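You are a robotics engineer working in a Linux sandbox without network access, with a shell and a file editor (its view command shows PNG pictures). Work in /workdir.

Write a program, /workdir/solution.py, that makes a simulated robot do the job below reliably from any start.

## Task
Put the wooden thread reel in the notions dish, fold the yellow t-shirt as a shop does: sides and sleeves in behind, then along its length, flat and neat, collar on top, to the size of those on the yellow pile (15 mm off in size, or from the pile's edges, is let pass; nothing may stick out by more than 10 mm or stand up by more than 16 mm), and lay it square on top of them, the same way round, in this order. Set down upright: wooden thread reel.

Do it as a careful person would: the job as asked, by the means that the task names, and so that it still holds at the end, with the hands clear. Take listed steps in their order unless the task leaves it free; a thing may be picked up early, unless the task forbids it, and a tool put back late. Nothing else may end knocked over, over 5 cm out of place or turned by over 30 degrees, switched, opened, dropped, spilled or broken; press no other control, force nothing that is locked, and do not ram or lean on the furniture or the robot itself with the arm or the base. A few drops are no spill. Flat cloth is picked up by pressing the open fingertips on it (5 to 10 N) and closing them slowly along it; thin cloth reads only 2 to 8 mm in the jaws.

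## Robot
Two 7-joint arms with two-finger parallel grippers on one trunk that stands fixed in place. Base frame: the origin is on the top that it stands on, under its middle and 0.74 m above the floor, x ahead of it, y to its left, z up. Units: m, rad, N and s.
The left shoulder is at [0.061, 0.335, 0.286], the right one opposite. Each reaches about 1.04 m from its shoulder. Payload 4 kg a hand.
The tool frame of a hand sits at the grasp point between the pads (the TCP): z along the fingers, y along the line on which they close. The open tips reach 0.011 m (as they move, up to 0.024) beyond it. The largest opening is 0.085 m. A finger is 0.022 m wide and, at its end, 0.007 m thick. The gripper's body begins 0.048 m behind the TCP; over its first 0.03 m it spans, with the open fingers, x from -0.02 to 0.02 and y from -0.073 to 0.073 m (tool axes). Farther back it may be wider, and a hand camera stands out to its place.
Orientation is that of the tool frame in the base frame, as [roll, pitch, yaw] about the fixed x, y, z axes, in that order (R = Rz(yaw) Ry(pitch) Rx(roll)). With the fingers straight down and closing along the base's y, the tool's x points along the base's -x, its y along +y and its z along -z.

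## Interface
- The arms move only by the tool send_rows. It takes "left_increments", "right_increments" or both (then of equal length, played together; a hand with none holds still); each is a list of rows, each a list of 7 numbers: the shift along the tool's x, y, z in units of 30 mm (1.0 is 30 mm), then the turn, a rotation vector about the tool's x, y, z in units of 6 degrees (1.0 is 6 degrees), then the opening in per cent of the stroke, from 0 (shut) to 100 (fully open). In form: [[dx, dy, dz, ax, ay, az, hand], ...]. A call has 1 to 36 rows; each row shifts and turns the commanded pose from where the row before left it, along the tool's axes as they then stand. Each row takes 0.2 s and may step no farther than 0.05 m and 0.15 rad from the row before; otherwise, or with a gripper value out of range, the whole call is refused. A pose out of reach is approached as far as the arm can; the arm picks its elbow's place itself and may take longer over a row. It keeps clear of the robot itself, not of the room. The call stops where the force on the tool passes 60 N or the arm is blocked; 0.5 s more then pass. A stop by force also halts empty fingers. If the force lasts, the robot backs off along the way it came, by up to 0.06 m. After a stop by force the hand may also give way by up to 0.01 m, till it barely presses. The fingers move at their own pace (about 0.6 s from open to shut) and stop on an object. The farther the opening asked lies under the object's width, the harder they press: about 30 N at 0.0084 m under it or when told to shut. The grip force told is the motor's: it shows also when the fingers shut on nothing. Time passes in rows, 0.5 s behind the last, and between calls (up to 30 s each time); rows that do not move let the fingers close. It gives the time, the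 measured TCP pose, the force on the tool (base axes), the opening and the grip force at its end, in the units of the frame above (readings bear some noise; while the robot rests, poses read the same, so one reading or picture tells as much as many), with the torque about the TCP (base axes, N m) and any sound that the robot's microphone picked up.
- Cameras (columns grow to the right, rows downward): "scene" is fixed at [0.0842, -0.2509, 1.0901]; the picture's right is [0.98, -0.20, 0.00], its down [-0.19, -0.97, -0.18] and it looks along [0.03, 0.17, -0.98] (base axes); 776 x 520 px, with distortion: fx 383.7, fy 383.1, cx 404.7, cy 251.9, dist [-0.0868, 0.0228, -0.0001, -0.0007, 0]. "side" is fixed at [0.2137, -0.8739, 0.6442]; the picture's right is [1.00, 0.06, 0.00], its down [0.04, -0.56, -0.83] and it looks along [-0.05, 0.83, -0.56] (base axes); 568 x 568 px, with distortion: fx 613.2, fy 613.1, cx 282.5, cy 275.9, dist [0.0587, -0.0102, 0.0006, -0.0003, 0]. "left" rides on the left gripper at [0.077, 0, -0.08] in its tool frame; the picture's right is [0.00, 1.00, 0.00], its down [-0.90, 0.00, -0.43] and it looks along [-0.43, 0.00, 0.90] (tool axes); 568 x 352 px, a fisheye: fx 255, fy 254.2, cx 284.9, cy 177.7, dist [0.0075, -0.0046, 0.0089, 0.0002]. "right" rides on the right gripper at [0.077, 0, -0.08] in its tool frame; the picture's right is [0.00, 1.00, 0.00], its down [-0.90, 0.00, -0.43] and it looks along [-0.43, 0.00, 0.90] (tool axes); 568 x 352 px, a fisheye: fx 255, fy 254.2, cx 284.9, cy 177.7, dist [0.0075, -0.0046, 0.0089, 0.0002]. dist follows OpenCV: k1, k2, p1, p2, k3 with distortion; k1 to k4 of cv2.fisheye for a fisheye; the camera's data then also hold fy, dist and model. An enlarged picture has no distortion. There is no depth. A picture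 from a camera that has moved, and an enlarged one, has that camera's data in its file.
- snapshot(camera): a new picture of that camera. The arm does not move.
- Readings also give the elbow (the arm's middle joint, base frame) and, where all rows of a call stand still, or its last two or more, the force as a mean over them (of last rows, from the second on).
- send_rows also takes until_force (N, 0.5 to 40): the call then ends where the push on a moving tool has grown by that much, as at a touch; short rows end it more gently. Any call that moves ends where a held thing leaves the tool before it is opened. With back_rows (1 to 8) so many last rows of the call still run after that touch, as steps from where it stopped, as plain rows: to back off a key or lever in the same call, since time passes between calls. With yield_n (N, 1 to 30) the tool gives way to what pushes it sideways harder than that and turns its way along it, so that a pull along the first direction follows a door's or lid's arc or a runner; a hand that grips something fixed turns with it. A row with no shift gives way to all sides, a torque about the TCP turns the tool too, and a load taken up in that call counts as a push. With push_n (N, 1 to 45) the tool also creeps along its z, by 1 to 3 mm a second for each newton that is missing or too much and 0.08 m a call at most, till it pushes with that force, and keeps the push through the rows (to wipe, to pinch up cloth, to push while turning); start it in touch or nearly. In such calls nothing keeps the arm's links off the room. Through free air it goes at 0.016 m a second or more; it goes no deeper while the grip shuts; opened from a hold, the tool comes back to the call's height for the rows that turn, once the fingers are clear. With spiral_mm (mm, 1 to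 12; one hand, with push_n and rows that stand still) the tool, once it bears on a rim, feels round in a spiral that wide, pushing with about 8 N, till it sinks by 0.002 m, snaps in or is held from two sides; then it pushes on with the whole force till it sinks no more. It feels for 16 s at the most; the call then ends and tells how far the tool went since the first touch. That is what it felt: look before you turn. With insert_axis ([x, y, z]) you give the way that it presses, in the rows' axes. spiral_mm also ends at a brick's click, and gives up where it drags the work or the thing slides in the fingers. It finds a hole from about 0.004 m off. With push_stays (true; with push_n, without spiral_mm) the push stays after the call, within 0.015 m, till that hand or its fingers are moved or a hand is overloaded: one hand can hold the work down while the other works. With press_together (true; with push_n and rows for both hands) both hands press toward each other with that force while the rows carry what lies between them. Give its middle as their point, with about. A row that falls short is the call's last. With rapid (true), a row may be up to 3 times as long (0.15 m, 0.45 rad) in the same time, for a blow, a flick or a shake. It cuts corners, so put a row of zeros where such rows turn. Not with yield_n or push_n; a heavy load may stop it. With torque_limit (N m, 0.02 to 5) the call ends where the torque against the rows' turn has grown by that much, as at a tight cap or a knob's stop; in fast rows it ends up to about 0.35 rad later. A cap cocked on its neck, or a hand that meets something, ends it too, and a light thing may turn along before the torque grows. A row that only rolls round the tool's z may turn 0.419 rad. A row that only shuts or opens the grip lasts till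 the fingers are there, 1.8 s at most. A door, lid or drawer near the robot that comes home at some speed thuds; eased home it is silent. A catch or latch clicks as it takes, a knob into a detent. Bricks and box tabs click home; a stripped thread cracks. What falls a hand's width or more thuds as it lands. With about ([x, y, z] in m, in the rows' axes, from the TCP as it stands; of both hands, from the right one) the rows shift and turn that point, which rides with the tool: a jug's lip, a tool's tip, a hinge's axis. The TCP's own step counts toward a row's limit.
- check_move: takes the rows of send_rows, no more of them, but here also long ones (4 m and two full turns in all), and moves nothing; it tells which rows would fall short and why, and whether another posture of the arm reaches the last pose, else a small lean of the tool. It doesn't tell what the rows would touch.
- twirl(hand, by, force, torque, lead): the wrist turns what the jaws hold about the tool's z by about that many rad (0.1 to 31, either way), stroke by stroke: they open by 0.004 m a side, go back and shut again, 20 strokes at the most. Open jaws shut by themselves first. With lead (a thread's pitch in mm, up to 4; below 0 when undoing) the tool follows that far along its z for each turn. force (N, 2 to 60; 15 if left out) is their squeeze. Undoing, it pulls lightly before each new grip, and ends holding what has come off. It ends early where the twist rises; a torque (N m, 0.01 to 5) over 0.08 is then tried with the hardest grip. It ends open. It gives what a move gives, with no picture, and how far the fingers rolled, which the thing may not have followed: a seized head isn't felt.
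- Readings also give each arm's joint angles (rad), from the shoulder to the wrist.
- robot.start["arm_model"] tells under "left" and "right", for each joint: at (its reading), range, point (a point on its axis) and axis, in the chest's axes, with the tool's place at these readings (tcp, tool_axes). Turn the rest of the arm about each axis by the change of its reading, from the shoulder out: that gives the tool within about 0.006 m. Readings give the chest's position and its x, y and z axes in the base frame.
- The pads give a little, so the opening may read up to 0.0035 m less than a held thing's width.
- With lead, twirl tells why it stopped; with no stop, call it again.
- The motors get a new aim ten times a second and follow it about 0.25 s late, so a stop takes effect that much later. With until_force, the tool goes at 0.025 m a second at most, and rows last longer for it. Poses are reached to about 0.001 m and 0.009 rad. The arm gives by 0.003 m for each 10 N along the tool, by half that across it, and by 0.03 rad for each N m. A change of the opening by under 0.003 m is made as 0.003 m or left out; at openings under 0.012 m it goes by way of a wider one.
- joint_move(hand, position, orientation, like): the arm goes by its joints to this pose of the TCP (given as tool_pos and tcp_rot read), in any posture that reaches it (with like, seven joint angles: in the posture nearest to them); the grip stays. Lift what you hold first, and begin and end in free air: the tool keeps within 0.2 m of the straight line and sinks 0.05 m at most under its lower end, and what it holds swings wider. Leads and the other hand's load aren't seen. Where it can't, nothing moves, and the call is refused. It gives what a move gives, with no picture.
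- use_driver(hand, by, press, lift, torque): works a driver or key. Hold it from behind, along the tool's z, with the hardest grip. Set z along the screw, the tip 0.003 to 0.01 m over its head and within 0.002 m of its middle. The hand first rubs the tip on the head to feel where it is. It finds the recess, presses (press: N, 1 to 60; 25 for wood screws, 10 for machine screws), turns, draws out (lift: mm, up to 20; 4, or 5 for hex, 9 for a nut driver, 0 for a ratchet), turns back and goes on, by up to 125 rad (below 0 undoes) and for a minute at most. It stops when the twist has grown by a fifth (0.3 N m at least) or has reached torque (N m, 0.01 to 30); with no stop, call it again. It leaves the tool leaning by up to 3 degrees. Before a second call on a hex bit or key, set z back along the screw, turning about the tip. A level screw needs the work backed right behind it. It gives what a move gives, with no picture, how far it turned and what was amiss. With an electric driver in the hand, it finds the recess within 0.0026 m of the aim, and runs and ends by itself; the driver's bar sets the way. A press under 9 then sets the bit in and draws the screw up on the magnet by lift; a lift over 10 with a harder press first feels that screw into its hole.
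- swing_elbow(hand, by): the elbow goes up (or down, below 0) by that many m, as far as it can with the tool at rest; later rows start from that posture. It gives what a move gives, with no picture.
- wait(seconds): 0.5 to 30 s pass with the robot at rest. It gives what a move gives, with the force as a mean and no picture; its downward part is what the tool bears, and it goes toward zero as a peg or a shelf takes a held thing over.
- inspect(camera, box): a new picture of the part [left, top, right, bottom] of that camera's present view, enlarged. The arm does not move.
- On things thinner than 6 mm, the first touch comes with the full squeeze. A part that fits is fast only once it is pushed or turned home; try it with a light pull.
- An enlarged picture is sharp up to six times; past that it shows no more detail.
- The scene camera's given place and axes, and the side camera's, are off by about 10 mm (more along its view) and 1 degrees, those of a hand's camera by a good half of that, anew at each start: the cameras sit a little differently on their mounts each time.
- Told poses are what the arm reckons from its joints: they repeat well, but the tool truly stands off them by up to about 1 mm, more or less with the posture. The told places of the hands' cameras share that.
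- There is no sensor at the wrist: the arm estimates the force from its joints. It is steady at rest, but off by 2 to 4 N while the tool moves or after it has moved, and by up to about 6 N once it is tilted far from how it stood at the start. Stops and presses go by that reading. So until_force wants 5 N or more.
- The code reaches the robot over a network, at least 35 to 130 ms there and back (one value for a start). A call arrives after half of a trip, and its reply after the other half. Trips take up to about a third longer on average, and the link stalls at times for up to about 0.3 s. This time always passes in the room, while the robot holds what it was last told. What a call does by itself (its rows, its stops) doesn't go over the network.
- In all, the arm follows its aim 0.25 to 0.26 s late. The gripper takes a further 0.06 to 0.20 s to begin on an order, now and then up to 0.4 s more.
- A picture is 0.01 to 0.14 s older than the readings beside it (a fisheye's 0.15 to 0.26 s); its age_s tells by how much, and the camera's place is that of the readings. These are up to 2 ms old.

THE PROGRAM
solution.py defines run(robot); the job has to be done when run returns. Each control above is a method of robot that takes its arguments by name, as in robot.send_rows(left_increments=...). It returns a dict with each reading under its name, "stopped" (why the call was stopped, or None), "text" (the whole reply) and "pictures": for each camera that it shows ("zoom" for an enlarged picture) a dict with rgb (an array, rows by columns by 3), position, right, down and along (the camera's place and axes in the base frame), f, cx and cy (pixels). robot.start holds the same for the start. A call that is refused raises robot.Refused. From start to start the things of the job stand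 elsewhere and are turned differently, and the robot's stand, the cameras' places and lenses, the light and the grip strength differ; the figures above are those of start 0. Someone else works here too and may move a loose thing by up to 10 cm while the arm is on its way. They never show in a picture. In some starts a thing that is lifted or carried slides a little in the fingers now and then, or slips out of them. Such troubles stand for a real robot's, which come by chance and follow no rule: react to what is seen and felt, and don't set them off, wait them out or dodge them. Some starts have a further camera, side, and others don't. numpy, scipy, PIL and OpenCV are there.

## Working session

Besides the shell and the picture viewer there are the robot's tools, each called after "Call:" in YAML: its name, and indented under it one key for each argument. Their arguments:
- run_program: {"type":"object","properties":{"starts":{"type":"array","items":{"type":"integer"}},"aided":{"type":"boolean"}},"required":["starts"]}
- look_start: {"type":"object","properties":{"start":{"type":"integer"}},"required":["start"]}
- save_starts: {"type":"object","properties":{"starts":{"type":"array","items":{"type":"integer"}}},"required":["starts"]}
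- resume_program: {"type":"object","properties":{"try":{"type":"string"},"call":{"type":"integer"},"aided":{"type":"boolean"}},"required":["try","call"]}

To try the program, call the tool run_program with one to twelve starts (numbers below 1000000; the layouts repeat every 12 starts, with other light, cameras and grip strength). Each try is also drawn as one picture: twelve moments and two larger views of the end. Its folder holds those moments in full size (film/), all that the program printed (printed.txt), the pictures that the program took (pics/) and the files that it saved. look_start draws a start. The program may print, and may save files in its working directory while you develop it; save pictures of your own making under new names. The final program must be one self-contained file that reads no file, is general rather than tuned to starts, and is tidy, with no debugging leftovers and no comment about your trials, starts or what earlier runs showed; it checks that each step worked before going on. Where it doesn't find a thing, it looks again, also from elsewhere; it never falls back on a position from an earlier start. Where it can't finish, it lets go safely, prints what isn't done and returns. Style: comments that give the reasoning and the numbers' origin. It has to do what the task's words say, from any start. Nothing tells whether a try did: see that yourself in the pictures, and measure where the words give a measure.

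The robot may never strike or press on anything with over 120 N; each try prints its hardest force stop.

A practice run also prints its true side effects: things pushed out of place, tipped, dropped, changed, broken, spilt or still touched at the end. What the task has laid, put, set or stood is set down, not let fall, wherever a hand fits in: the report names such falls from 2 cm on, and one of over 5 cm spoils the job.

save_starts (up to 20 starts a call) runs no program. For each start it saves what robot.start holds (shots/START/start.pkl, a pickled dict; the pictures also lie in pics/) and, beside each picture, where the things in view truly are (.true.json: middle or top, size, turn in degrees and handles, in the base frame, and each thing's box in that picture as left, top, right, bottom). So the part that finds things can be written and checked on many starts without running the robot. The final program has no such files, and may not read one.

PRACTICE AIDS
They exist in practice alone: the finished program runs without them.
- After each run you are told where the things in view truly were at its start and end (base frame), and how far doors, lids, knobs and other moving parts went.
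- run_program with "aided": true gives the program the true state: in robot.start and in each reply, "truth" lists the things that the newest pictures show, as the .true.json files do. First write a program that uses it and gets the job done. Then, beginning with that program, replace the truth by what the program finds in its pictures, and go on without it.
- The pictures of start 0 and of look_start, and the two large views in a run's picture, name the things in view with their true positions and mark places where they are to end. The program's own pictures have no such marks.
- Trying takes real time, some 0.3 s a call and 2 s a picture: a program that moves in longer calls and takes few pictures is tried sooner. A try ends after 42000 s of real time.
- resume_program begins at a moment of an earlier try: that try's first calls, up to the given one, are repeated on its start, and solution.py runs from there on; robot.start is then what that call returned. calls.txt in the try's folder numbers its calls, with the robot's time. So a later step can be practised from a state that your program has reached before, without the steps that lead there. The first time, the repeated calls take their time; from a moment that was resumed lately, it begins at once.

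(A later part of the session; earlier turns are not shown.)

```bash
cd /workdir; cat src/e_scene.py src/f_reel.py src/h_job.py src/z_log.py
```

```text
# --------------------------------------------------------------------------------------------
# The things on the table
# --------------------------------------------------------------------------------------------

TABLE_LOW, TABLE_HIGH = (-0.05, -0.66), (0.415, 0.43)       # the part of the top that is searched
REEL_RADIUS, REEL_HEIGHT = 0.018, 0.05
DISH_WIDTH, DISH_RIM, DISH_FLOOR = 0.10, 0.028, 0.004


class Pile:
    """The top shirt of the pile: its middle, the way from its fold to its collar, and its size."""
    WIDTH, LENGTH, TOP = 0.18, 0.199, 0.041
    PRINT = np.array([0.002, -0.0604])      # where the white print sits on it, across and up

    def __init__(self, middle, to_collar):
        self.middle, self.up = np.array(middle, float), unit(to_collar)
        self.across = -left_of(self.up)

    def place(self, own):
        return self.middle + np.asarray(own, float) @ np.array([self.across, self.up])

    def own(self, points):
        return (points - self.middle) @ np.array([self.across, self.up]).T

    def rim(self, margin=0.0):
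        corners = self.place(np.array([(1, 1), (-1, 1), (-1, -1), (1, -1)]) * [self.WIDTH / 2 + margin, self.LENGTH / 2 + margin])
        return np.linspace(corners, np.roll(corners, -1, 0), 20, endpoint=False).reshape(-1, 2)

    def box(self, margin):
        return np.array([at(p, z) for p in self.rim(margin) for z in (0, self.TOP)])


def garments(picture):
    """The pixels that show yellow cloth, with its print, and those of the print's white alone."""
    tint = yellowness(picture.rgb)
    level = cloth_level(Plan(picture, TABLE_LOW, TABLE_HIGH, 0.02, 0.003))
    yellow = cv2.morphologyEx((tint > level).astype(np.uint8), cv2.MORPH_OPEN, disc(1)) > 0
    white = (tint < 0.35 * level) & (picture.rgb.min(2) > 0.6 * np.median(picture.rgb[yellow][:, 0])) if yellow.any() else yellow
    return yellow, white


def spot_pile(picture):
    """The pile, roughly: a white print with a yellow rectangle of the right size about it."""
    yellow, white = garments(picture)
    plan = Plan(picture, TABLE_LOW, TABLE_HIGH, Pile.TOP, 0.002)
    yellow, white = (plan.warp(m.astype(np.uint8) * 255) > 127 for m in (yellow, white))
    cloth = (yellow | white).astype(np.float32)
    best = 0.0, None
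    for blob in blobs(white, 0.001 / plan.res ** 2, 0.004 / plan.res ** 2):
        for angle in np.radians(np.arange(0, 360, 3)):
            pile = Pile(plan.points(blob).mean(0), ray(angle))
            pile.middle = pile.place(-Pile.PRINT)
            inside, around = (plan.sample(m, pile.rim(margin)).mean() for m, margin in ((cloth, -0.022), (yellow, 0.012)))
            if inside > 0.85 and inside - 0.5 * around > best[0]:
                best = inside - 0.5 * around, pile
    return best[1] if best[0] > 0.7 else None


def measure_pile(pictures, rough):
    """The pile's top shirt. What is cloth in all pictures at that shirt's level gives its sides
    without the shirt beneath, and so its turn; its edges are rounded, so the print gives its place."""
    prints, common = [], True
    for picture in pictures:
        yellow, white = garments(picture)
        plan = Plan(picture, rough.middle - 0.16, rough.middle + 0.16, Pile.TOP - 0.001, 0.001)
        near = np.hypot(*(np.dstack([plan.x, plan.y]) - rough.place(Pile.PRINT)).T).T < 0.05
        white = largest((plan.warp(white.astype(np.uint8) * 255) > 127) & near)
        if white.sum() < 800:
            return None
        prints.append(plan.points(white).mean(0))
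        plan = Plan(picture, rough.middle - 0.16, rough.middle + 0.16, Pile.TOP - 0.010, 0.001)
        common = common & (plan.warp(yellow.astype(np.uint8) * 255) > 127)
    cloth, pile = plan.points(largest(common)), rough
    for _ in range(3):
        own, heights = pile.own(cloth), np.arange(-0.07, 0.061, 0.005)
        rows = [own[(np.abs(own[:, 1] - h) < 0.0025) & (np.abs(own[:, 0]) < 0.11), 0] for h in heights]
        if min(map(len, rows)) < 100:
            return None
        slope, offset = np.polyfit(heights, [(row.min() + row.max()) / 2 for row in rows], 1)
        pile = Pile(np.mean(prints, 0), pile.up + slope * pile.across)
        pile.middle = pile.place(-Pile.PRINT)
    return pile if abs(offset) < 0.008 else None


def find_dish(picture):
    """The middle of the teal dish, if all of it is in view."""
    plan = Plan(picture, TABLE_LOW, np.add(TABLE_HIGH, 0.04), DISH_RIM * 0.7, 0.0015)
    smooth = blurred(plan.rgb, 0.7)
    teal = (smooth[..., 1] > 1.15 * smooth[..., 0] + 3) & (smooth[..., 2] > 1.1 * smooth[..., 0] + 3)
    points = plan.points(largest(cv2.morphologyEx(teal.astype(np.uint8), cv2.MORPH_OPEN, disc(1))))
    if len(points) < 1000:
        return None
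    middle, size, _ = cv2.minAreaRect(points.astype(np.float32))
    return np.array(middle, float) if 0.9 * DISH_WIDTH < min(size) and max(size) < 1.35 * DISH_WIDTH else None


def find_reel(picture, floor=0.0):
    """Where the reel stands upright: a dark hole in an even wooden disc at the reel's height,
    with yellow thread under it on the side toward the camera. It wants a slanting view."""
    tint, level = yellowness(picture.rgb), cloth_level(Plan(picture, TABLE_LOW, TABLE_HIGH, 0.02, 0.003))
    plan = Plan(picture, TABLE_LOW, TABLE_HIGH, floor + REEL_HEIGHT, 0.001)
    light, top_tint = np.log(plan.rgb.mean(2) + 5), plan.warp(tint)
    hole = blurred(light, 7) - blurred(light, 2)
    peaks = (hole == cv2.dilate(hole, disc(6))) & (hole > 0.06) & (blurred(top_tint, 7) > 0.15)
    circle = ray(np.linspace(0, 2 * np.pi, 24, endpoint=False)).T

    def yellow(points):
        return (cv2.remap(tint, picture.project(points).astype(np.float32)[None], None, cv2.INTER_LINEAR) > level).mean()

    best = 0.0, None
    for point, depth in zip(plan.points(peaks), hole[peaks]):
        ring, toward = point + 0.011 * circle, unit(picture.place[:2] - point)
        even = plan.sample(light, ring).std() < 0.08 and 0.15 < np.median(plan.sample(top_tint, ring)) < level
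        thread = [at(point + 0.014 * toward + 0.006 * s * left_of(toward), floor + z) for s in (-1, 0, 1) for z in (0.012, 0.02, 0.028)]
        beside = [at(point + 0.026 * s * left_of(toward), floor + z) for s in (-1, 1) for z in (0.012, 0.028)]
        if even and yellow(thread) > 0.5 and yellow(beside) < 0.3 and depth > best[0]:
            best = depth, point
    return best[1]


class Eyes:
    """The hands' cameras."""

    def __init__(self, robot, arms):
        self.robot, self.arms = robot, arms
        self.seats = {hand: np.zeros(6) for hand in (arms.left, arms.right)}

    def take(self, hand):
        reply = self.robot.snapshot(camera=hand.name)
        LOG.seen(reply)  #DEV
        return Picture(reply["pictures"][hand.name], self.seats[hand])

    def aim(self, target, heading, distance=0.33, slant=0.25):
        """The aim from which a hand's camera looks at a point, between picture's middle and fingers."""
        level = at(ray(heading), 0)
        x, z = np.cos(slant) * level - np.sin(slant) * UP, -np.sin(slant) * level - np.cos(slant) * UP
        camera = target - distance * unit(z - 0.17 * x)
        return Aim(camera - 0.077 * x + (0.08 + TIPS) * z, heading, STROKE, -slant * ray(heading))

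    def tour(self, hand, aims):
        pictures = []
        for aim in aims:
            self.arms.go({hand: aim})
            pictures.append(self.take(hand))
        return pictures

    def circle(self, hand, pile):
        """Pictures of the pile from three sides, two of them from straight over the corners of its
        fold. A camera stands 0.134 m aside from the point that it looks at."""
        targets = [pile.place((u, -0.105)) - 0.134 * ray(heading) for u, heading in ((-0.1, -0.45), (0.1, 0.8))]
        return self.tour(hand, [self.aim(at(target, Pile.TOP), heading)
                                for target, heading in zip(targets + [pile.middle], (-0.45, 0.8, 2.0))])

    def calibrate(self, hand, pictures):
        """Find the camera's seat from these pictures, and give them back corrected."""
        self.seats[hand] = find_seat([picture.data for picture in pictures])
        return [Picture(picture.data, self.seats[hand]) for picture in pictures]


# --------------------------------------------------------------------------------------------
# The reel
# --------------------------------------------------------------------------------------------

class ReelStower:
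    """Sets the reel upright in the dish, with the left hand."""
    GRIP = 0.028        # the fingertips' height on the reel: over the dish's rim once it stands inside
    LIFT = 0.042        # over the rim, with room for a reel that slides in the fingers
    VANTAGES = [((0.30, 0.20, 0.30), 0.0), ((0.36, 0.30, 0.26), 0.0), ((0.27, 0.12, 0.28), -0.9), ((0.30, 0.00, 0.30), 0.3)]

    def __init__(self, arms, eyes):
        self.arms, self.eyes, self.hand = arms, eyes, arms.left

    def search(self, first=0):
        """Where dish and reel are, and whether the reel stands in the dish."""
        dish = reel = None
        for pos, heading in self.VANTAGES[first:] + self.VANTAGES[:first]:
            self.arms.go({self.hand: Aim(pos, heading, STROKE, UPRIGHT)})
            picture = self.eyes.take(self.hand)
            dish = next((d for d in (find_dish(picture), dish) if d is not None), None)
            inside = find_reel(picture, DISH_FLOOR)
            if dish is not None and inside is not None and np.linalg.norm(inside - dish) < DISH_WIDTH / 2 - 0.012:
                return dish, inside, True
            reel = next((r for r in (find_reel(picture), reel) if r is not None), None)
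            if dish is not None and reel is not None:
                return dish, reel, False
        raise GiveUp("the dish was not found" if dish is None else "the reel was not found standing")

    def hold(self, point, z, slant):
        """The jaws close level, across the line to the shoulder, so a slant leaves the reel upright."""
        heading = bearing(point - self.hand.shoulder[:2])
        return Aim(at(point, z), heading, None, -slant * ray(heading))

    def slant(self, *points):
        """Near its own foot the arm has to slant the hand; the slant may not change while it carries."""
        def strain(slant):
            aims = [self.hold(p, self.GRIP + z, slant) for p in points for z in (0, self.LIFT)]
            return max(self.hand.strain(aim.pos, aim.lean[None])[0] for aim in aims)
        return min(np.radians(np.arange(15, 46, 1.0)), key=lambda slant: strain(slant) * 1e3 + slant) + 0.01

    def take_up(self, reel, dish):
        """Close in on the reel until it is found where the hand expects it, for it may get moved."""
        arms, hand = self.arms, self.hand
        for _ in range(3):
            slant = self.slant(reel, dish)
            grip = self.hold(reel, self.GRIP, slant)
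            along = hand.rotation(grip)[:, 2]
            arms.must({hand: Aim(grip.pos - 0.10 * along, grip.heading, STROKE, grip.lean)})
            seen, expected = find_reel(self.eyes.take(hand)), reel
            if seen is None:
                break
            reel = seen
            if np.linalg.norm(seen - expected) < 0.012:
                grip = self.hold(reel, self.GRIP, slant)
                arms.must({hand: Aim(grip.pos - 0.05 * along, grip.heading, 0.064, grip.lean)})
                arms.must({hand: grip}, until_force=15)
                # 6 mm under the reel's width presses with about 20 N.
                arms.must({hand: Aim(gap=0.042)}, {hand: Aim(gap=2 * REEL_RADIUS - 0.006)}, {hand: Aim(), "time": 0.4})
                self.check_held()
                return slant
        raise Mishap("the reel is no longer where it was seen")

    def check_held(self):
        if abs(self.arms.gap(self.hand) - 2 * REEL_RADIUS) > 0.004:
            raise Mishap("the reel is not in the fingers")

    def set_down(self, dish, slant):
        arms, hand = self.arms, self.hand
        high = self.GRIP + self.LIFT
        arms.must({hand: Aim(at(hand.aim.pos, high)), "speed": 0.1})
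        for _ in range(4):
            arms.must({hand: self.hold(dish, high, slant), "speed": 0.12})
            self.check_held()
            seen = find_dish(self.eyes.take(hand))
            if seen is None:        # from higher up and farther out, more of the table is in view
                arms.must({hand: self.hold(dish + 0.04 * X_AXIS, 0.22, slant), "speed": 0.12})
                seen = find_dish(self.eyes.take(hand))
                dish = dish if seen is None else seen
            elif np.linalg.norm(seen - dish) > 0.01:
                dish = seen
            else:
                break
        else:
            raise Mishap("the dish is no longer where it was seen")
        # The reel may have slid in the fingers, so the touch on the dish's floor ends the way down.
        arms.go({hand: self.hold(seen, self.GRIP + DISH_FLOOR - 0.002, slant)}, until_force=5)
        self.let_go()

    def let_go(self):
        hand = self.hand
        self.arms.go({hand: Aim(gap=max(self.arms.gap(hand) + 0.012, 0.048)), "time": 0.6},
                     {hand: Aim(hand.aim.pos - 0.09 * hand.rot[:, 2]), "speed": 0.1})

    def run(self):
        arms, hand = self.arms, self.hand
        for attempt in range(6):
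            dish, reel, stowed = self.search(attempt // 2)
            LOG.w('reel', dish, reel, stowed)  #DEV
            if stowed:
                return
            try:
                self.set_down(dish, self.take_up(reel, dish))
            except Mishap as mishap:
                LOG.step(f'MISHAP {mishap}')  #DEV
                if abs(arms.gap(hand) - 2 * REEL_RADIUS) < 0.004:     # still held: put it back on the table
                    arms.go({hand: self.hold(reel, self.GRIP + self.LIFT, np.linalg.norm(hand.aim.lean)), "speed": 0.12})
                    arms.go({hand: Aim(at(reel, self.GRIP - 0.002))}, until_force=5)
                self.let_go()
        raise GiveUp("the reel could not be set in the dish")


# --------------------------------------------------------------------------------------------
# The job
# --------------------------------------------------------------------------------------------

class Job:
    def __init__(self, robot):
        self.arms = Arms(robot)
        self.eyes = Eyes(robot, self.arms)
        self.stower, self.tailor = ReelStower(self.arms, self.eyes), Tailor(self.arms, self.eyes, None)

    def get_ready(self):
        """Bring both arms into their working posture, and learn how their cameras sit."""
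        arms, eyes, left, right = self.arms, self.eyes, self.arms.left, self.arms.right
        aims = {left: Aim((0.30, 0.20, 0.30), 0.0, STROKE, UPRIGHT), right: RIGHT_LOOKS}
        for _ in range(2):      # one arm may have to make way for the other
            aims = {hand: aim for hand, aim in aims.items() if not arms.jump(hand, aim)}
        if aims:
            arms.go(aims)
        table = np.array([0.22, 0.12, 0.0])
        eyes.calibrate(left, [eyes.take(left)] + eyes.tour(left, [eyes.aim(table, h) for h in (-1.75, -0.45, 0.95)]))

    def find_pile(self, calibrate=False):
        """Measure the pile from three sides with the right hand's camera."""
        arms, eyes, right = self.arms, self.eyes, self.arms.right
        arms.go({arms.left: LEFT_ASIDE, right: RIGHT_LOOKS})
        pictures = eyes.tour(right, [Aim((0.31, -0.40, 0.22), -1.5, STROKE, UPRIGHT), RIGHT_LOOKS]) if calibrate else []
        rough = self.tailor.pile
        for vantage in ((0.27, 0.05, 0.3), (0.27, 0.15, 0.33), (0.25, -0.1, 0.33), (0.32, 0.1, 0.36)):
            rough = rough or spot_pile(eyes.tour(right, [Aim(vantage, 0.0, STROKE, UPRIGHT)])[0])
            if rough:
                sides = eyes.circle(right, rough)
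                if calibrate:
                    sides = eyes.calibrate(right, pictures + sides)[-3:]
                pile, rough = measure_pile(sides, rough), None
                if pile:
                    LOG.w('pile', pile.middle, np.degrees(bearing(pile.up)) - 90, eyes.seats.values())  #DEV
                    self.tailor.pile = pile
                    arms.go({right: Aim((0.32, -0.1, 0.3), 0.0, STROKE, UPRIGHT)})
                    return
        raise GiveUp("the pile was not found")

    def do_shirt(self):
        """Fold the shirt and lay it on the pile; what does not come out right is begun anew."""
        tailor = self.tailor
        while True:
            try:
                tailor.make_strip()
                LOG.step('length')  #DEV
                tailor.fold_length()
                self.find_pile()        # it may have been moved meanwhile
                LOG.step('pile')  #DEV
                tailor.lay_on_pile()
                if tailor.flatten():
                    return
                LOG.step('OFF')  #DEV
                tailor.take_off()
            except Mishap as mishap:
                LOG.step(f'MISHAP {mishap}')  #DEV
                tailor.put_down()

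    def run(self):
        to_do = ["put the reel in the dish", "fold the shirt and lay it on the pile"]
        try:
            self.get_ready()
            self.stower.run()
            to_do.pop(0)
            self.find_pile(calibrate=True)
            self.do_shirt()
            to_do = ["keep the reel standing in the dish"]
            self.arms.go({self.arms.right: RIGHT_LOOKS})
            self.stower.run()
        except (GiveUp, Mishap, self.arms.robot.Refused) as reason:
            print(f"Not done: {'; '.join(to_do)} ({reason}).")
            self.tailor.put_down()
        self.arms.go({self.arms.left: LEFT_WAITS, self.arms.right: RIGHT_LOOKS})


def run(robot):
    Job(robot).run()

import time as _t
class _Log:
    def __init__(s): s.t0=_t.time(); s.n=0; s.f=None
    def w(s,*a):
        with open('log.txt','a') as f: print(*a,file=f)
    def reply(s,A,what,hands):
        r=A.reply; s.w(f"[{r['clock']:.1f} r{_t.time()-s.t0:.0f}] {what} {r['stopped'] or ''}")
        for l in r['text'].split('\n'):
            if l.strip() and not l.startswith(('clock','left_','right_','chest','left joints allow','right joints allow')): s.w('    >>',l[:300])
        for h in hands:
            n=h.name; s.w(f"    {n[0].upper()} {np.round(r[n+'_tool_pos'],3).tolist()} F{r[n+'_force']} gap {r[n+'_finger_gap']*1000:.1f} gf {r[n+'_grasp_force']} q{np.round(r[n+'_joint angles'],2).tolist()}")
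    def truth(s,r,name='yellow t-shirt'):
        for t in (r.get('truth') or []):
            if t.get('name')==name: return t
    def img(s,name,im):
        s.n+=1; cv2.imwrite(f'd{s.n:02d}_{name}.jpg',np.ascontiguousarray(im[:,:,::-1]) if im.ndim==3 else im,[1,92])
LOG=_Log()
_W=(255,255,255)
_DENSE=np.vstack([np.linspace(a,b,20) for a,b in zip(SHIRT,np.roll(SHIRT,-1,0))])
def _seen(r):
    t=LOG.truth(r)
    if t: LOG.t=t; LOG.w('    T',t['own_corners'],'neck',t['neck'],'open',t['lies_open'],'top',t['top_z'],t['corners'])
def _draw(view,pts=(),lie=None):
    plan=view.plan; im=plan.rgb.copy()
    c,_=cv2.findContours(view.mask.astype(np.uint8),cv2.RETR_LIST,cv2.CHAIN_APPROX_NONE); cv2.drawContours(im,c,-1,(0,90,255),1)
    if lie is not None: cv2.polylines(im,[np.round(plan.pixel(lie.place(_DENSE))).astype(np.int32)],True,(255,0,255),1)
    marks=[(p,_W) for p in pts]
    if LOG.t: marks+=list(zip(LOG.t['own_corners']+[LOG.t['neck']],[(255,0,0),(255,0,255),(0,160,0),(0,255,255),(0,0,0)]))
    for p,col in marks: cv2.circle(im,tuple(int(round(v)) for v in plan.pixel(p)),3,col,1)
    return im[::-1,::-1]
def _view(view): LOG.img('v',_draw(view))
def _mark(view,aims,lie=None): LOG.n-=1; LOG.img('v',_draw(view,[a.pos for a in aims.values()],lie))
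def _step(t): LOG.steps.append(t[:60]); LOG.w('STEP',t)
def _side(T):
    if LOG.zoom: LOG.w('    T ZOOM'); LOG.seen(T.arms.robot.inspect(camera='side',box=[60,160,460,560]))
LOG.t=None; LOG.steps=[]; LOG.zoom=False
LOG.seen,LOG.view,LOG.mark,LOG.step,LOG.side=_seen,_view,_mark,_step,_side

LOG.lie=None; LOG.until=800
def _limit(T):
    if T.arms.reply['clock']>LOG.until: raise GiveUp('time')
def _stack(T,S,tag='pats'):
    t=LOG.t; pile=T.pile; mm=lambda p:(pile.own(np.array(p[:2]))*1000).round().astype(int).tolist()
    LOG.w('N',tag,'over',(S.overhang*1000).round(),'beyond',(S.beyond*1000).round(),'print',S.print is not None and (S.print*1000).round(),'med/top',round(S.median,4),round(S.top,4),len(S.heights),'peaks',np.round(S.peaks(Pile.TOP+0.027),3).tolist())
    if t: LOG.w('N  true',[mm(p) for p in t['own_corners']+[t['neck']]],t['top_z'],[mm(p) for p in t['corners']]); LOG.w('FULL',t)
LOG.limit,LOG.stack,LOG.survey=_limit,_stack,lambda T,tag:_stack(T,T.survey(),tag)
```

```bash
cd /workdir; sed -n 1,330p src/g_fold.py
```

```text
# --------------------------------------------------------------------------------------------
# Handling the shirt
# --------------------------------------------------------------------------------------------

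FRONT = 0.415           # the table's front edge; the right half of the table is free up to there
NEAR_LINE = 0.125       # cloth is drawn up to here: the right arm's foot reaches to x = 0.106
# The first crease runs this far from the shirt's middle, at the shoulder and at the hem, and the
# second leaves the strip this wide, at the armpit and at the hem. Both lie under the pile's
# measure, most of all at the hem, since the flaps give a little when the folded shirt is carried.
CREASE_TOP, CREASE_HEM = 0.085, 0.079
WIDTH_ARMPIT, WIDTH_HEM = 0.173, 0.157
HEM_SHORT = 0.004       # the hem is laid this far short of the collar's top
SPLAY = 0.2             # two hands side by side lean apart by this much each (rad)
JAW, BITE = 0.038, 0.022    # a pinch that takes in 30 mm of an edge or more leaves it curled
TABLE_END = -0.64       # a trail ends here, 0.03 m short of the table's right end
LETTING_GO = -0.55      # a bundle is let go no nearer to that end, or it may roll off
LEFT_WAITS = Aim((0.42, 0.20, 0.26), 0.0, STROKE, UPRIGHT)
LEFT_ASIDE = Aim((0.42, 0.38, 0.28), 0.0, STROKE, UPRIGHT)       # leaves the room over the pile free
RIGHT_LOOKS = Aim((0.30, -0.31, 0.34), 0.0, STROKE, UPRIGHT)
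ROUNDS = 60
FIRM = 0.0018           # jaws that read less hold one flat layer, which slides out under a pull


class View:
    """The loose shirt as a hand's camera sees it on the table."""

    def __init__(self, picture, pile, z=0.005, res=0.002, below=0.26):
        self.plan = plan = Plan(picture, (-0.10, -0.70), (0.52, below), z, res)
        tint = yellowness(picture.rgb)
        level = cloth_level(plan)
        mask = (tint > level).astype(np.uint8)
        cv2.fillConvexPoly(mask, cv2.convexHull(np.round(picture.project(pile.box(0.012))).astype(np.int32)), 0)
        mask = largest(cv2.morphologyEx((plan.warp(mask * 255) > 127).astype(np.uint8), cv2.MORPH_OPEN, disc(1)))
        # The white print on the chest belongs to the shirt, also where it lies at an edge.
        white = (plan.warp(tint) < 0.3 * level) & (plan.rgb.min(2) > 110) & (plan.x < FRONT)
        white &= cv2.morphologyEx(mask.astype(np.uint8), cv2.MORPH_CLOSE, disc(int(0.045 / res))) > 0
        white = largest(white)
        self.print_area = white.sum() * res ** 2
        if self.print_area > 2e-4:
            mask |= cv2.morphologyEx((mask | white).astype(np.uint8), cv2.MORPH_CLOSE, disc(int(0.008 / res))) > 0
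        self.mask = filled(mask)
        self.cloth = plan.points(self.mask)
        rim = self.mask & (cv2.erode(self.mask.astype(np.uint8), disc(1)) == 0)
        self.outline = plan.points(rim & (plan.x < FRONT))[::3]
        self.area = self.mask.sum() * res ** 2

    def overlap(self, outside):
        """How well a shape matches the cloth on the table (common area over joint area)."""
        points = np.column_stack([self.plan.x[::3, ::3].ravel(), self.plan.y[::3, ::3].ravel()])
        on_table = points[:, 0] < FRONT
        shape, seen = (outside(points) < 0) & on_table, self.mask[::3, ::3].ravel() & on_table
        return (shape & seen).sum() / max((shape | seen).sum(), 1)

    def miss(self, points):
        """How far these points lie from the cloth's outline, at the most."""
        return np.linalg.norm(self.outline - np.reshape(points, (-1, 1, 2)), axis=-1).min(1).max()

    def edge(self, point, out, width=0.006):
        """Where the cloth ends on the line through a point."""
        line = self.cloth[np.abs((self.cloth - point) @ left_of(out)) < width]
        if not len(line):
            raise Mishap("no cloth lies where an edge was expected")
        return point + out * ((line - point) @ out).max()

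    def tip(self, way, near=None):
        """The cloth's farthest point along a way (near a place, if given), and how it points."""
        cloth = self.cloth if near is None else self.cloth[np.linalg.norm(self.cloth - near, axis=1) < 0.04]
        cloth = cloth[cloth[:, 0] < FRONT]
        if not len(cloth):
            raise Mishap("no cloth lies where a corner was expected")
        return self.pointing(cloth[(cloth @ way).argmax()])

    def pointing(self, end):
        return end, unit(end - self.cloth[np.linalg.norm(self.cloth - end, axis=1) < 0.045].mean(0))


class Outline:
    """The frame of a folded shirt: its middle line, found half way between its sides."""

    def __init__(self, view, up, turn=True):
        if view.area < 0.003:
            raise Mishap("the shirt is not where it was folded")
        self.view, self.up, self.middle = view, up, view.cloth.mean(0)
        for _ in range(3):
            self.across = -left_of(self.up)
            self.bottom, self.top = np.percentile((view.cloth - self.middle) @ self.up, (0.1, 99.9))
            if turn:
                heights = np.linspace(self.bottom + 0.04, self.top - 0.025, 12)
                middles = np.array([self.side(1, h) + self.side(-1, h) for h in heights]) / 2
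                self.middle, self.up = middles.mean(0), unit(np.polyfit(heights, middles, 1)[0])
        self.across = -left_of(self.up)
        self.bottom, self.top = np.percentile((view.cloth - self.middle) @ self.up, (0.1, 99.9))

    def own(self, points):
        return (points - self.middle) @ np.array([self.across, self.up]).T

    def side(self, sign, height):
        return self.view.edge(self.middle + height * self.up, sign * self.across)

    def width(self, height):
        return float((self.side(1, height) - self.side(-1, height)) @ self.across)

    def check(self, lengths, widths):
        """It has to lie face down and along the table, at the size that it should have by now."""
        found = [self.width(h) for h in np.linspace(self.bottom + 0.045, self.top - 0.025, 10)]
        LOG.w('size', round(self.top - self.bottom, 3), np.round(found, 3), self.view.print_area, round(np.degrees(bearing(self.up))))  #DEV
        if not (lengths[0] < self.top - self.bottom < lengths[1] and widths[0] < min(found) and max(found) < widths[1]
                and self.view.print_area < 2e-4 and self.up[1] > 0.9):
            raise Mishap("a fold has not come out to size")


class Stack:
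    """The shirt as it lies on the pile, from pictures of several sides, in the pile's frame."""

    def __init__(self, pictures, pile):
        low, high, res = pile.middle - 0.19, pile.middle + 0.19, 0.0015
        plans = [Plan(picture, low, high, Pile.TOP + 0.01, res) for picture in pictures]
        own = pile.own(np.dstack([plans[0].x, plans[0].y]))
        masks = [[plan.warp(m.astype(np.uint8) * 255) > 127 for m in garments(plan.picture)] for plan in plans]
        # What is cloth in all pictures at the level of the shirt's edges gives its outline.
        cloth = own[largest(np.all([yellow for yellow, _ in masks], 0))]
        half = np.array([Pile.WIDTH, Pile.LENGTH]) / 2
        self.overhang = np.concatenate([np.percentile(s * cloth, 99.9, 0) - half for s in (1, -1)]) if len(cloth) else np.ones(4)
        # Seen from straight over an edge, cloth that hangs down there shows how far it truly sticks out.
        cameras, outlines = pile.own(np.array([p.place[:2] for p in pictures])), [own[largest(yellow)] for yellow, _ in masks]
        self.beyond = np.array([np.percentile(s * outlines[np.abs(s * cameras[:, i] - 0.1).argmin()][:, i], 99.9) - half[i]
                                for s in (1, -1) for i in (0, 1)]) if len(cloth) else np.ones(4)
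        white = own[largest(np.all([white for _, white in masks], 0) & (np.abs(own) < half).all(-1))]
        self.print = white.mean(0) if len(white) * res ** 2 > 5e-4 else None
        heights, sure = relief(pictures, low, high, np.arange(0.03, 0.105, 0.003), res)
        sure &= (np.abs(own) < half - 0.008).all(-1) & ~np.any([white for _, white in masks], 0)
        self.places, self.heights = own[sure], heights[sure]
        self.median, self.top = np.percentile(self.heights, (50, 99.7)) if sure.any() else (0.0, 1.0)

    def peaks(self, level):
        """Up to four spots that stand over a level, drawn in so that both fingertips land on the shirt."""
        spots, left = [], self.heights > level
        while left.sum() > 30 and len(spots) < 4:
            peak = self.places[left][self.heights[left].argmax()]
            spots.append(np.clip(peak, (-0.06, -0.078), (0.06, 0.078)))
            left &= np.linalg.norm(self.places - peak, axis=1) > 0.035
        return spots

    def neat(self):
        return (self.print is not None and np.abs(self.print - (0.0, -0.038)).max() < 0.025
                and self.overhang.max() < 0.02 and Pile.TOP + 0.008 < self.median and self.top < Pile.TOP + 0.036)


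class Tailor:
    """Spreads the shirt, folds it and lays it on the pile."""

    def __init__(self, arms, eyes, pile):
        self.arms, self.eyes, self.pile = arms, eyes, pile
        self.left, self.right = arms.left, arms.right
        self.held = []      # the places where the cloth was last held
        self.rounds = 0

    # ---- small steps

    def holds(self, hand):
        """Empty jaws read 0, one layer of cloth reads about 1 mm."""
        return hand.aim.gap == 0 and self.arms.gap(hand) > 0.0005

    def carry(self, *legs, **options):
        self.arms.must(*legs, **options)
        if not all(self.holds(h) for h in (self.left, self.right) if h in legs[-1]):
            raise Mishap("the cloth is no longer in the fingers")

    def grip(self, hand, point, out, heading=None):
        """A level pinch about a point, with the jaws closing along `out`."""
        if heading is None:
            heading = hand.heading_for(at(point, 0), bearing(out))
        return hand.level_grip(at(point, 0), heading)

    def pinch(self, aims, inward, gap=JAW, floor=0.0, firm=FIRM):
        """Press the open fingertips on the cloth and close them slowly. The arm gives 0.3 mm for
        each newton, so an order 1.5 mm under the surface presses with 5 to 10 N. A hand that gets
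        no firm hold tries again a little farther inward."""
        def low(aim, above, opening, aside=0.0):
            along, across = (abs(aim.lean @ ray(aim.heading + turn)) for turn in (0, np.pi / 2))
            corner = 0.011 * np.sin(along) + (opening / 2 + 0.007) * np.sin(across)    # fingers are 22 x 7 mm
            return at(aim.pos[:2] + aside * ray(aim.heading),
                      floor + above + (tip_reach(opening) - TIPS) * np.cos(np.linalg.norm(aim.lean)) + corner)

        hands, self.held = list(aims), [a.pos[:2] for a in aims.values()]
        approach = [{h: Aim(low(a, 0.075, gap), a.heading, gap, a.lean) for h, a in aims.items()}]
        for _ in range(3):
            self.arms.must(*approach, {h: Aim(low(a, 0.025, gap)) for h, a in aims.items()},
                           {**{h: Aim(low(a, -0.0015, gap)) for h, a in aims.items()}, "speed": 0.05}, checked=True)
            # The rows sway by a millimetre, since a row that only shuts the grip lasts up to 1.8 s.
            self.arms.must(*[{h: Aim(low(a, -0.0015, gap * f, aside), gap=gap * f) for h, a in aims.items()}
                             for f, aside in ((0.8, 0.0013), (0.6, 0), (0.4, -0.0013), (0.2, 0), (0, 0.0013), (0, 0))])
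            aims = {h: Aim(a.pos + at(inward[h] * 0.005, 0), a.heading, None, a.lean) for h, a in aims.items() if self.arms.gap(h) < firm}
            if not aims:
                return self.tighten(hands)
            LOG.w('REPINCH', [self.arms.gap(h) for h in aims])  #DEV
            approach = [{**{h: Aim(h.aim.pos + 0.003 * UP, gap=gap) for h in aims}, "time": 0.6}]
        raise Mishap("the fingers get no firm hold of the cloth")

    def tighten(self, hands):
        """Thick cloth gives way after the first touch and leaves the grip slack, and under 7 N it
        slides out. An order just under the cloth's width, and a new one to shut, take that up."""
        for order in (0.0034, 0.0034, 0.001):
            slack = [h for h in hands if self.arms.reply[h.name + "_grasp_force"] < 10 and self.arms.gap(h) > 0.004]
            if slack:
                was = [(self.arms.gap(h), self.arms.reply[h.name + "_grasp_force"]) for h in slack]  #DEV
                self.arms.must(*[{h: Aim(h.aim.pos + at(aside * ray(h.aim.heading), 0), gap=gap) for h in slack}
                                 for gap, aside in ((order, 0.0013), (order, 0), (0, -0.0013), (0, 0))])
                LOG.w('TIGHT', order, was, [(self.arms.gap(h), self.arms.reply[h.name + "_grasp_force"]) for h in slack])  #DEV

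    def release(self, ways, sweep, opening=0.026):
        """Open a little and slide off along the cloth's way, which strokes the pinched edge flat."""
        self.held = [h.aim.pos[:2] for h in ways]
        self.arms.must({**{h: Aim(h.aim.pos + at(w * 0.004, 0), gap=opening) for h, w in ways.items()}, "time": 0.6},
                       {**{h: Aim(h.aim.pos + at(w * sweep, 0)) for h, w in ways.items()}, "speed": 0.08},
                       {h: Aim(h.aim.pos + at(w * sweep, 0.06)) for h, w in ways.items()})

    def look(self, z=0.005, res=0.002):
        """Both hands go clear, and the right one looks down on the working place."""
        self.arms.go({h: Aim(at(h.aim.pos, max(0.12, h.aim.pos[2]))) for h in (self.left, self.right)},
                     {self.left: LEFT_WAITS, self.right: RIGHT_LOOKS})
        self.arms.settle(self.left)
        self.arms.settle(self.right)
        view = View(self.eyes.take(self.right), self.pile, z, res)
        LOG.view(view)  #DEV
        return view

    def clear_of_pile(self, low_x, high_x):
        """The y up to which the table is free between two x."""
        rim = self.pile.rim(0.008)
        return rim[(rim[:, 0] > low_x) & (rim[:, 0] < high_x), 1].min(initial=0.03)

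    # ---- spreading

    def outermost(self, view):
        """The tip that lies farthest from where the cloth was last held. Offsets along x count half
        as much again, which finds a corner of a blunt end: held by its middle line, the shirt
        would close like a book."""
        cloth = view.cloth[(view.cloth[:, 0] < FRONT - 0.005) & (np.linalg.norm(view.cloth - self.right.shoulder[:2], axis=1) > 0.14)]
        if not len(cloth):
            raise Mishap("no cloth lies within reach")
        held = self.held or [cloth.mean(0)]
        along, off = unit(held[-1] - held[0]), cloth - held[0]
        off -= np.clip(off @ along, 0, (held[-1] - held[0]) @ along)[:, None] * along
        return view.pointing(cloth[np.linalg.norm(off * (1.5, 1), axis=1).argmax()])

    def hem_corner(self, view, lie):
        """A corner of the hem that shows as a tip of the outline, or None."""
        for side in sorted((1, -1), key=lambda s: view.miss(lie.place([(0.137 * s, -0.39)]))):
            corner, out = lie.pointer((0.137 * side, -0.39), (0.7 * side, -0.7))
            if view.miss(corner) < 0.05 and corner[0] < FRONT:
                end, out = view.tip(out, view.outline[np.linalg.norm(view.outline - corner, axis=1).argmin()])
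                if ((view.cloth - end) @ out).max() < 0.01:
                    return end, out
        return None

    def pinch_tips(self, view, tips):
        aims = {h: self.grip(h, end - 0.016 * out, left_of(out)) for h, (end, out) in tips.items()}
        LOG.mark(view, aims, LOG.lie)  #DEV
        self.pinch(aims, {h: -out for h, (_, out) in tips.items()}, 0.045)

    def trail(self, start=-0.05, end=TABLE_END):
        """Let the shirt hang from the right hand and draw it out along the table, faster than the
        hand sinks. Its lowest point ends farthest from the hand: a corner of the hem or a sleeve."""
        right, way = self.right, np.sign(end - start)
        self.carry({right: Aim(at(right.aim.pos, max(right.aim.pos[2], 0.12)))},
                   {right: Aim((0.31, start + 0.11 * way, 0.42), 0.0, None, UPRIGHT)}, {right: Aim((0.31, start, 0.52))},
                   {right: Aim(), "time": 0.4})
        self.carry({right: Aim((0.31, start + 0.17 * way, 0.42))}, {right: Aim((0.31, end, 0.06))})
        self.held = [right.aim.pos[:2]]

    def let_go(self, hand):
        self.held = [hand.aim.pos[:2]]
        self.arms.go({hand: Aim(hand.aim.pos - 0.04 * UP)}, {hand: Aim(gap=0.04), "time": 0.4},
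                     {hand: Aim(hand.aim.pos + 0.03 * UP, gap=0.06), "time": 0.4})

    def lay_from_tip(self, view, tip):
        """Trail the shirt from a tip, take the far end with the left hand, and lay it across."""
        left = self.left
        self.pinch_tips(view, {self.right: tip})
        self.trail()
        LOG.step('across')  #DEV
        self.arms.must({left: Aim((0.31, -0.14, 0.28), 0.0, STROKE, UPRIGHT)})
        view = View(self.eyes.take(left), self.pile)
        LOG.view(view)  #DEV
        self.pinch_tips(view, {left: self.outermost(view)})
        self.lay_across()

    def lay_from_hem(self, view, tip):
        """Trail the shirt the other way, so that this tip, taken for a corner of the hem, passes to
        the left hand. The far end is then the opposite shoulder or sleeve."""
        right = self.right
        self.pinch_tips(view, {right: tip})
        self.trail(TABLE_END + 0.03, min(self.clear_of_pile(0.22, FRONT) - 0.05, -0.08))
        self.let_go(right)
        LOG.step('across')  #DEV
        view = self.look()
        self.pinch_tips(view, {self.left: view.tip(Y_AXIS), right: self.outermost(view)})
        self.lay_across()

    def lay_across(self):
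        """Held by two opposite corners, the shirt hangs in two flat halves, and is laid so, folded
        along its diagonal. A light pull measures the span and draws out tangles."""
        left, right = self.left, self.right
        span = np.linalg.norm((left.aim.pos - right.aim.pos)[:2])

        def both(x, z, span, skew=0.0):
            return {left: Aim((x + skew, -0.13, z), -np.pi / 2, None, UPRIGHT),
                    right: Aim((x - skew, -0.13 - span, z), -np.pi / 2, None, UPRIGHT)}

        self.carry(both(0.40, 0.25, span - 0.02), both(0.47, 0.28, span - 0.02))
        self.arms.go(both(0.47, 0.28, 0.50), until_force=5)
        span = np.linalg.norm(left.aim.pos - right.aim.pos) - 0.02
        LOG.w('span', span)  #DEV
        x = np.interp(span, (0.26, 0.34), (0.185, 0.135))        # a short span ends before the right arm's foot
        self.carry(both(0.47, 0.12, span), {**both(x, 0.03, span, 0.03), "speed": 0.2}, checked=True)
        self.release({left: -X_AXIS, right: -X_AXIS}, 0.012, 0.035)

    def side_hold(self, view, lie):
        """A point of a shoulder's seam and the hem's corner under it that both lie free, the corner
        toward the left hand (in the shirt's own frame), or None."""
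        for u, side in product((0.122, 0.088, 0.155, 0.06), (1, -1)):
            own = np.array([(u * side, np.interp(u, *HALF_SHIRT[2:5].T) - 0.008), (0.132 * side, -0.385)])
            shoulder, corner = points = lie.place(own)
            beneath = np.where(lie.depth(lie.spread(own))[:, None] < 0, lie.own(points), lie.own(lie.mirrored(points)))
            free = (outside_by(SHIRT, beneath) > 0.018) | (np.linalg.norm(beneath - own, axis=1) < 0.075)
            if (free.all() and view.miss(shoulder) < 0.022 and view.miss(corner) < 0.033
                    and points[:, 0].max() < FRONT - 0.005 and (corner - shoulder)[1] > 0.15):
```

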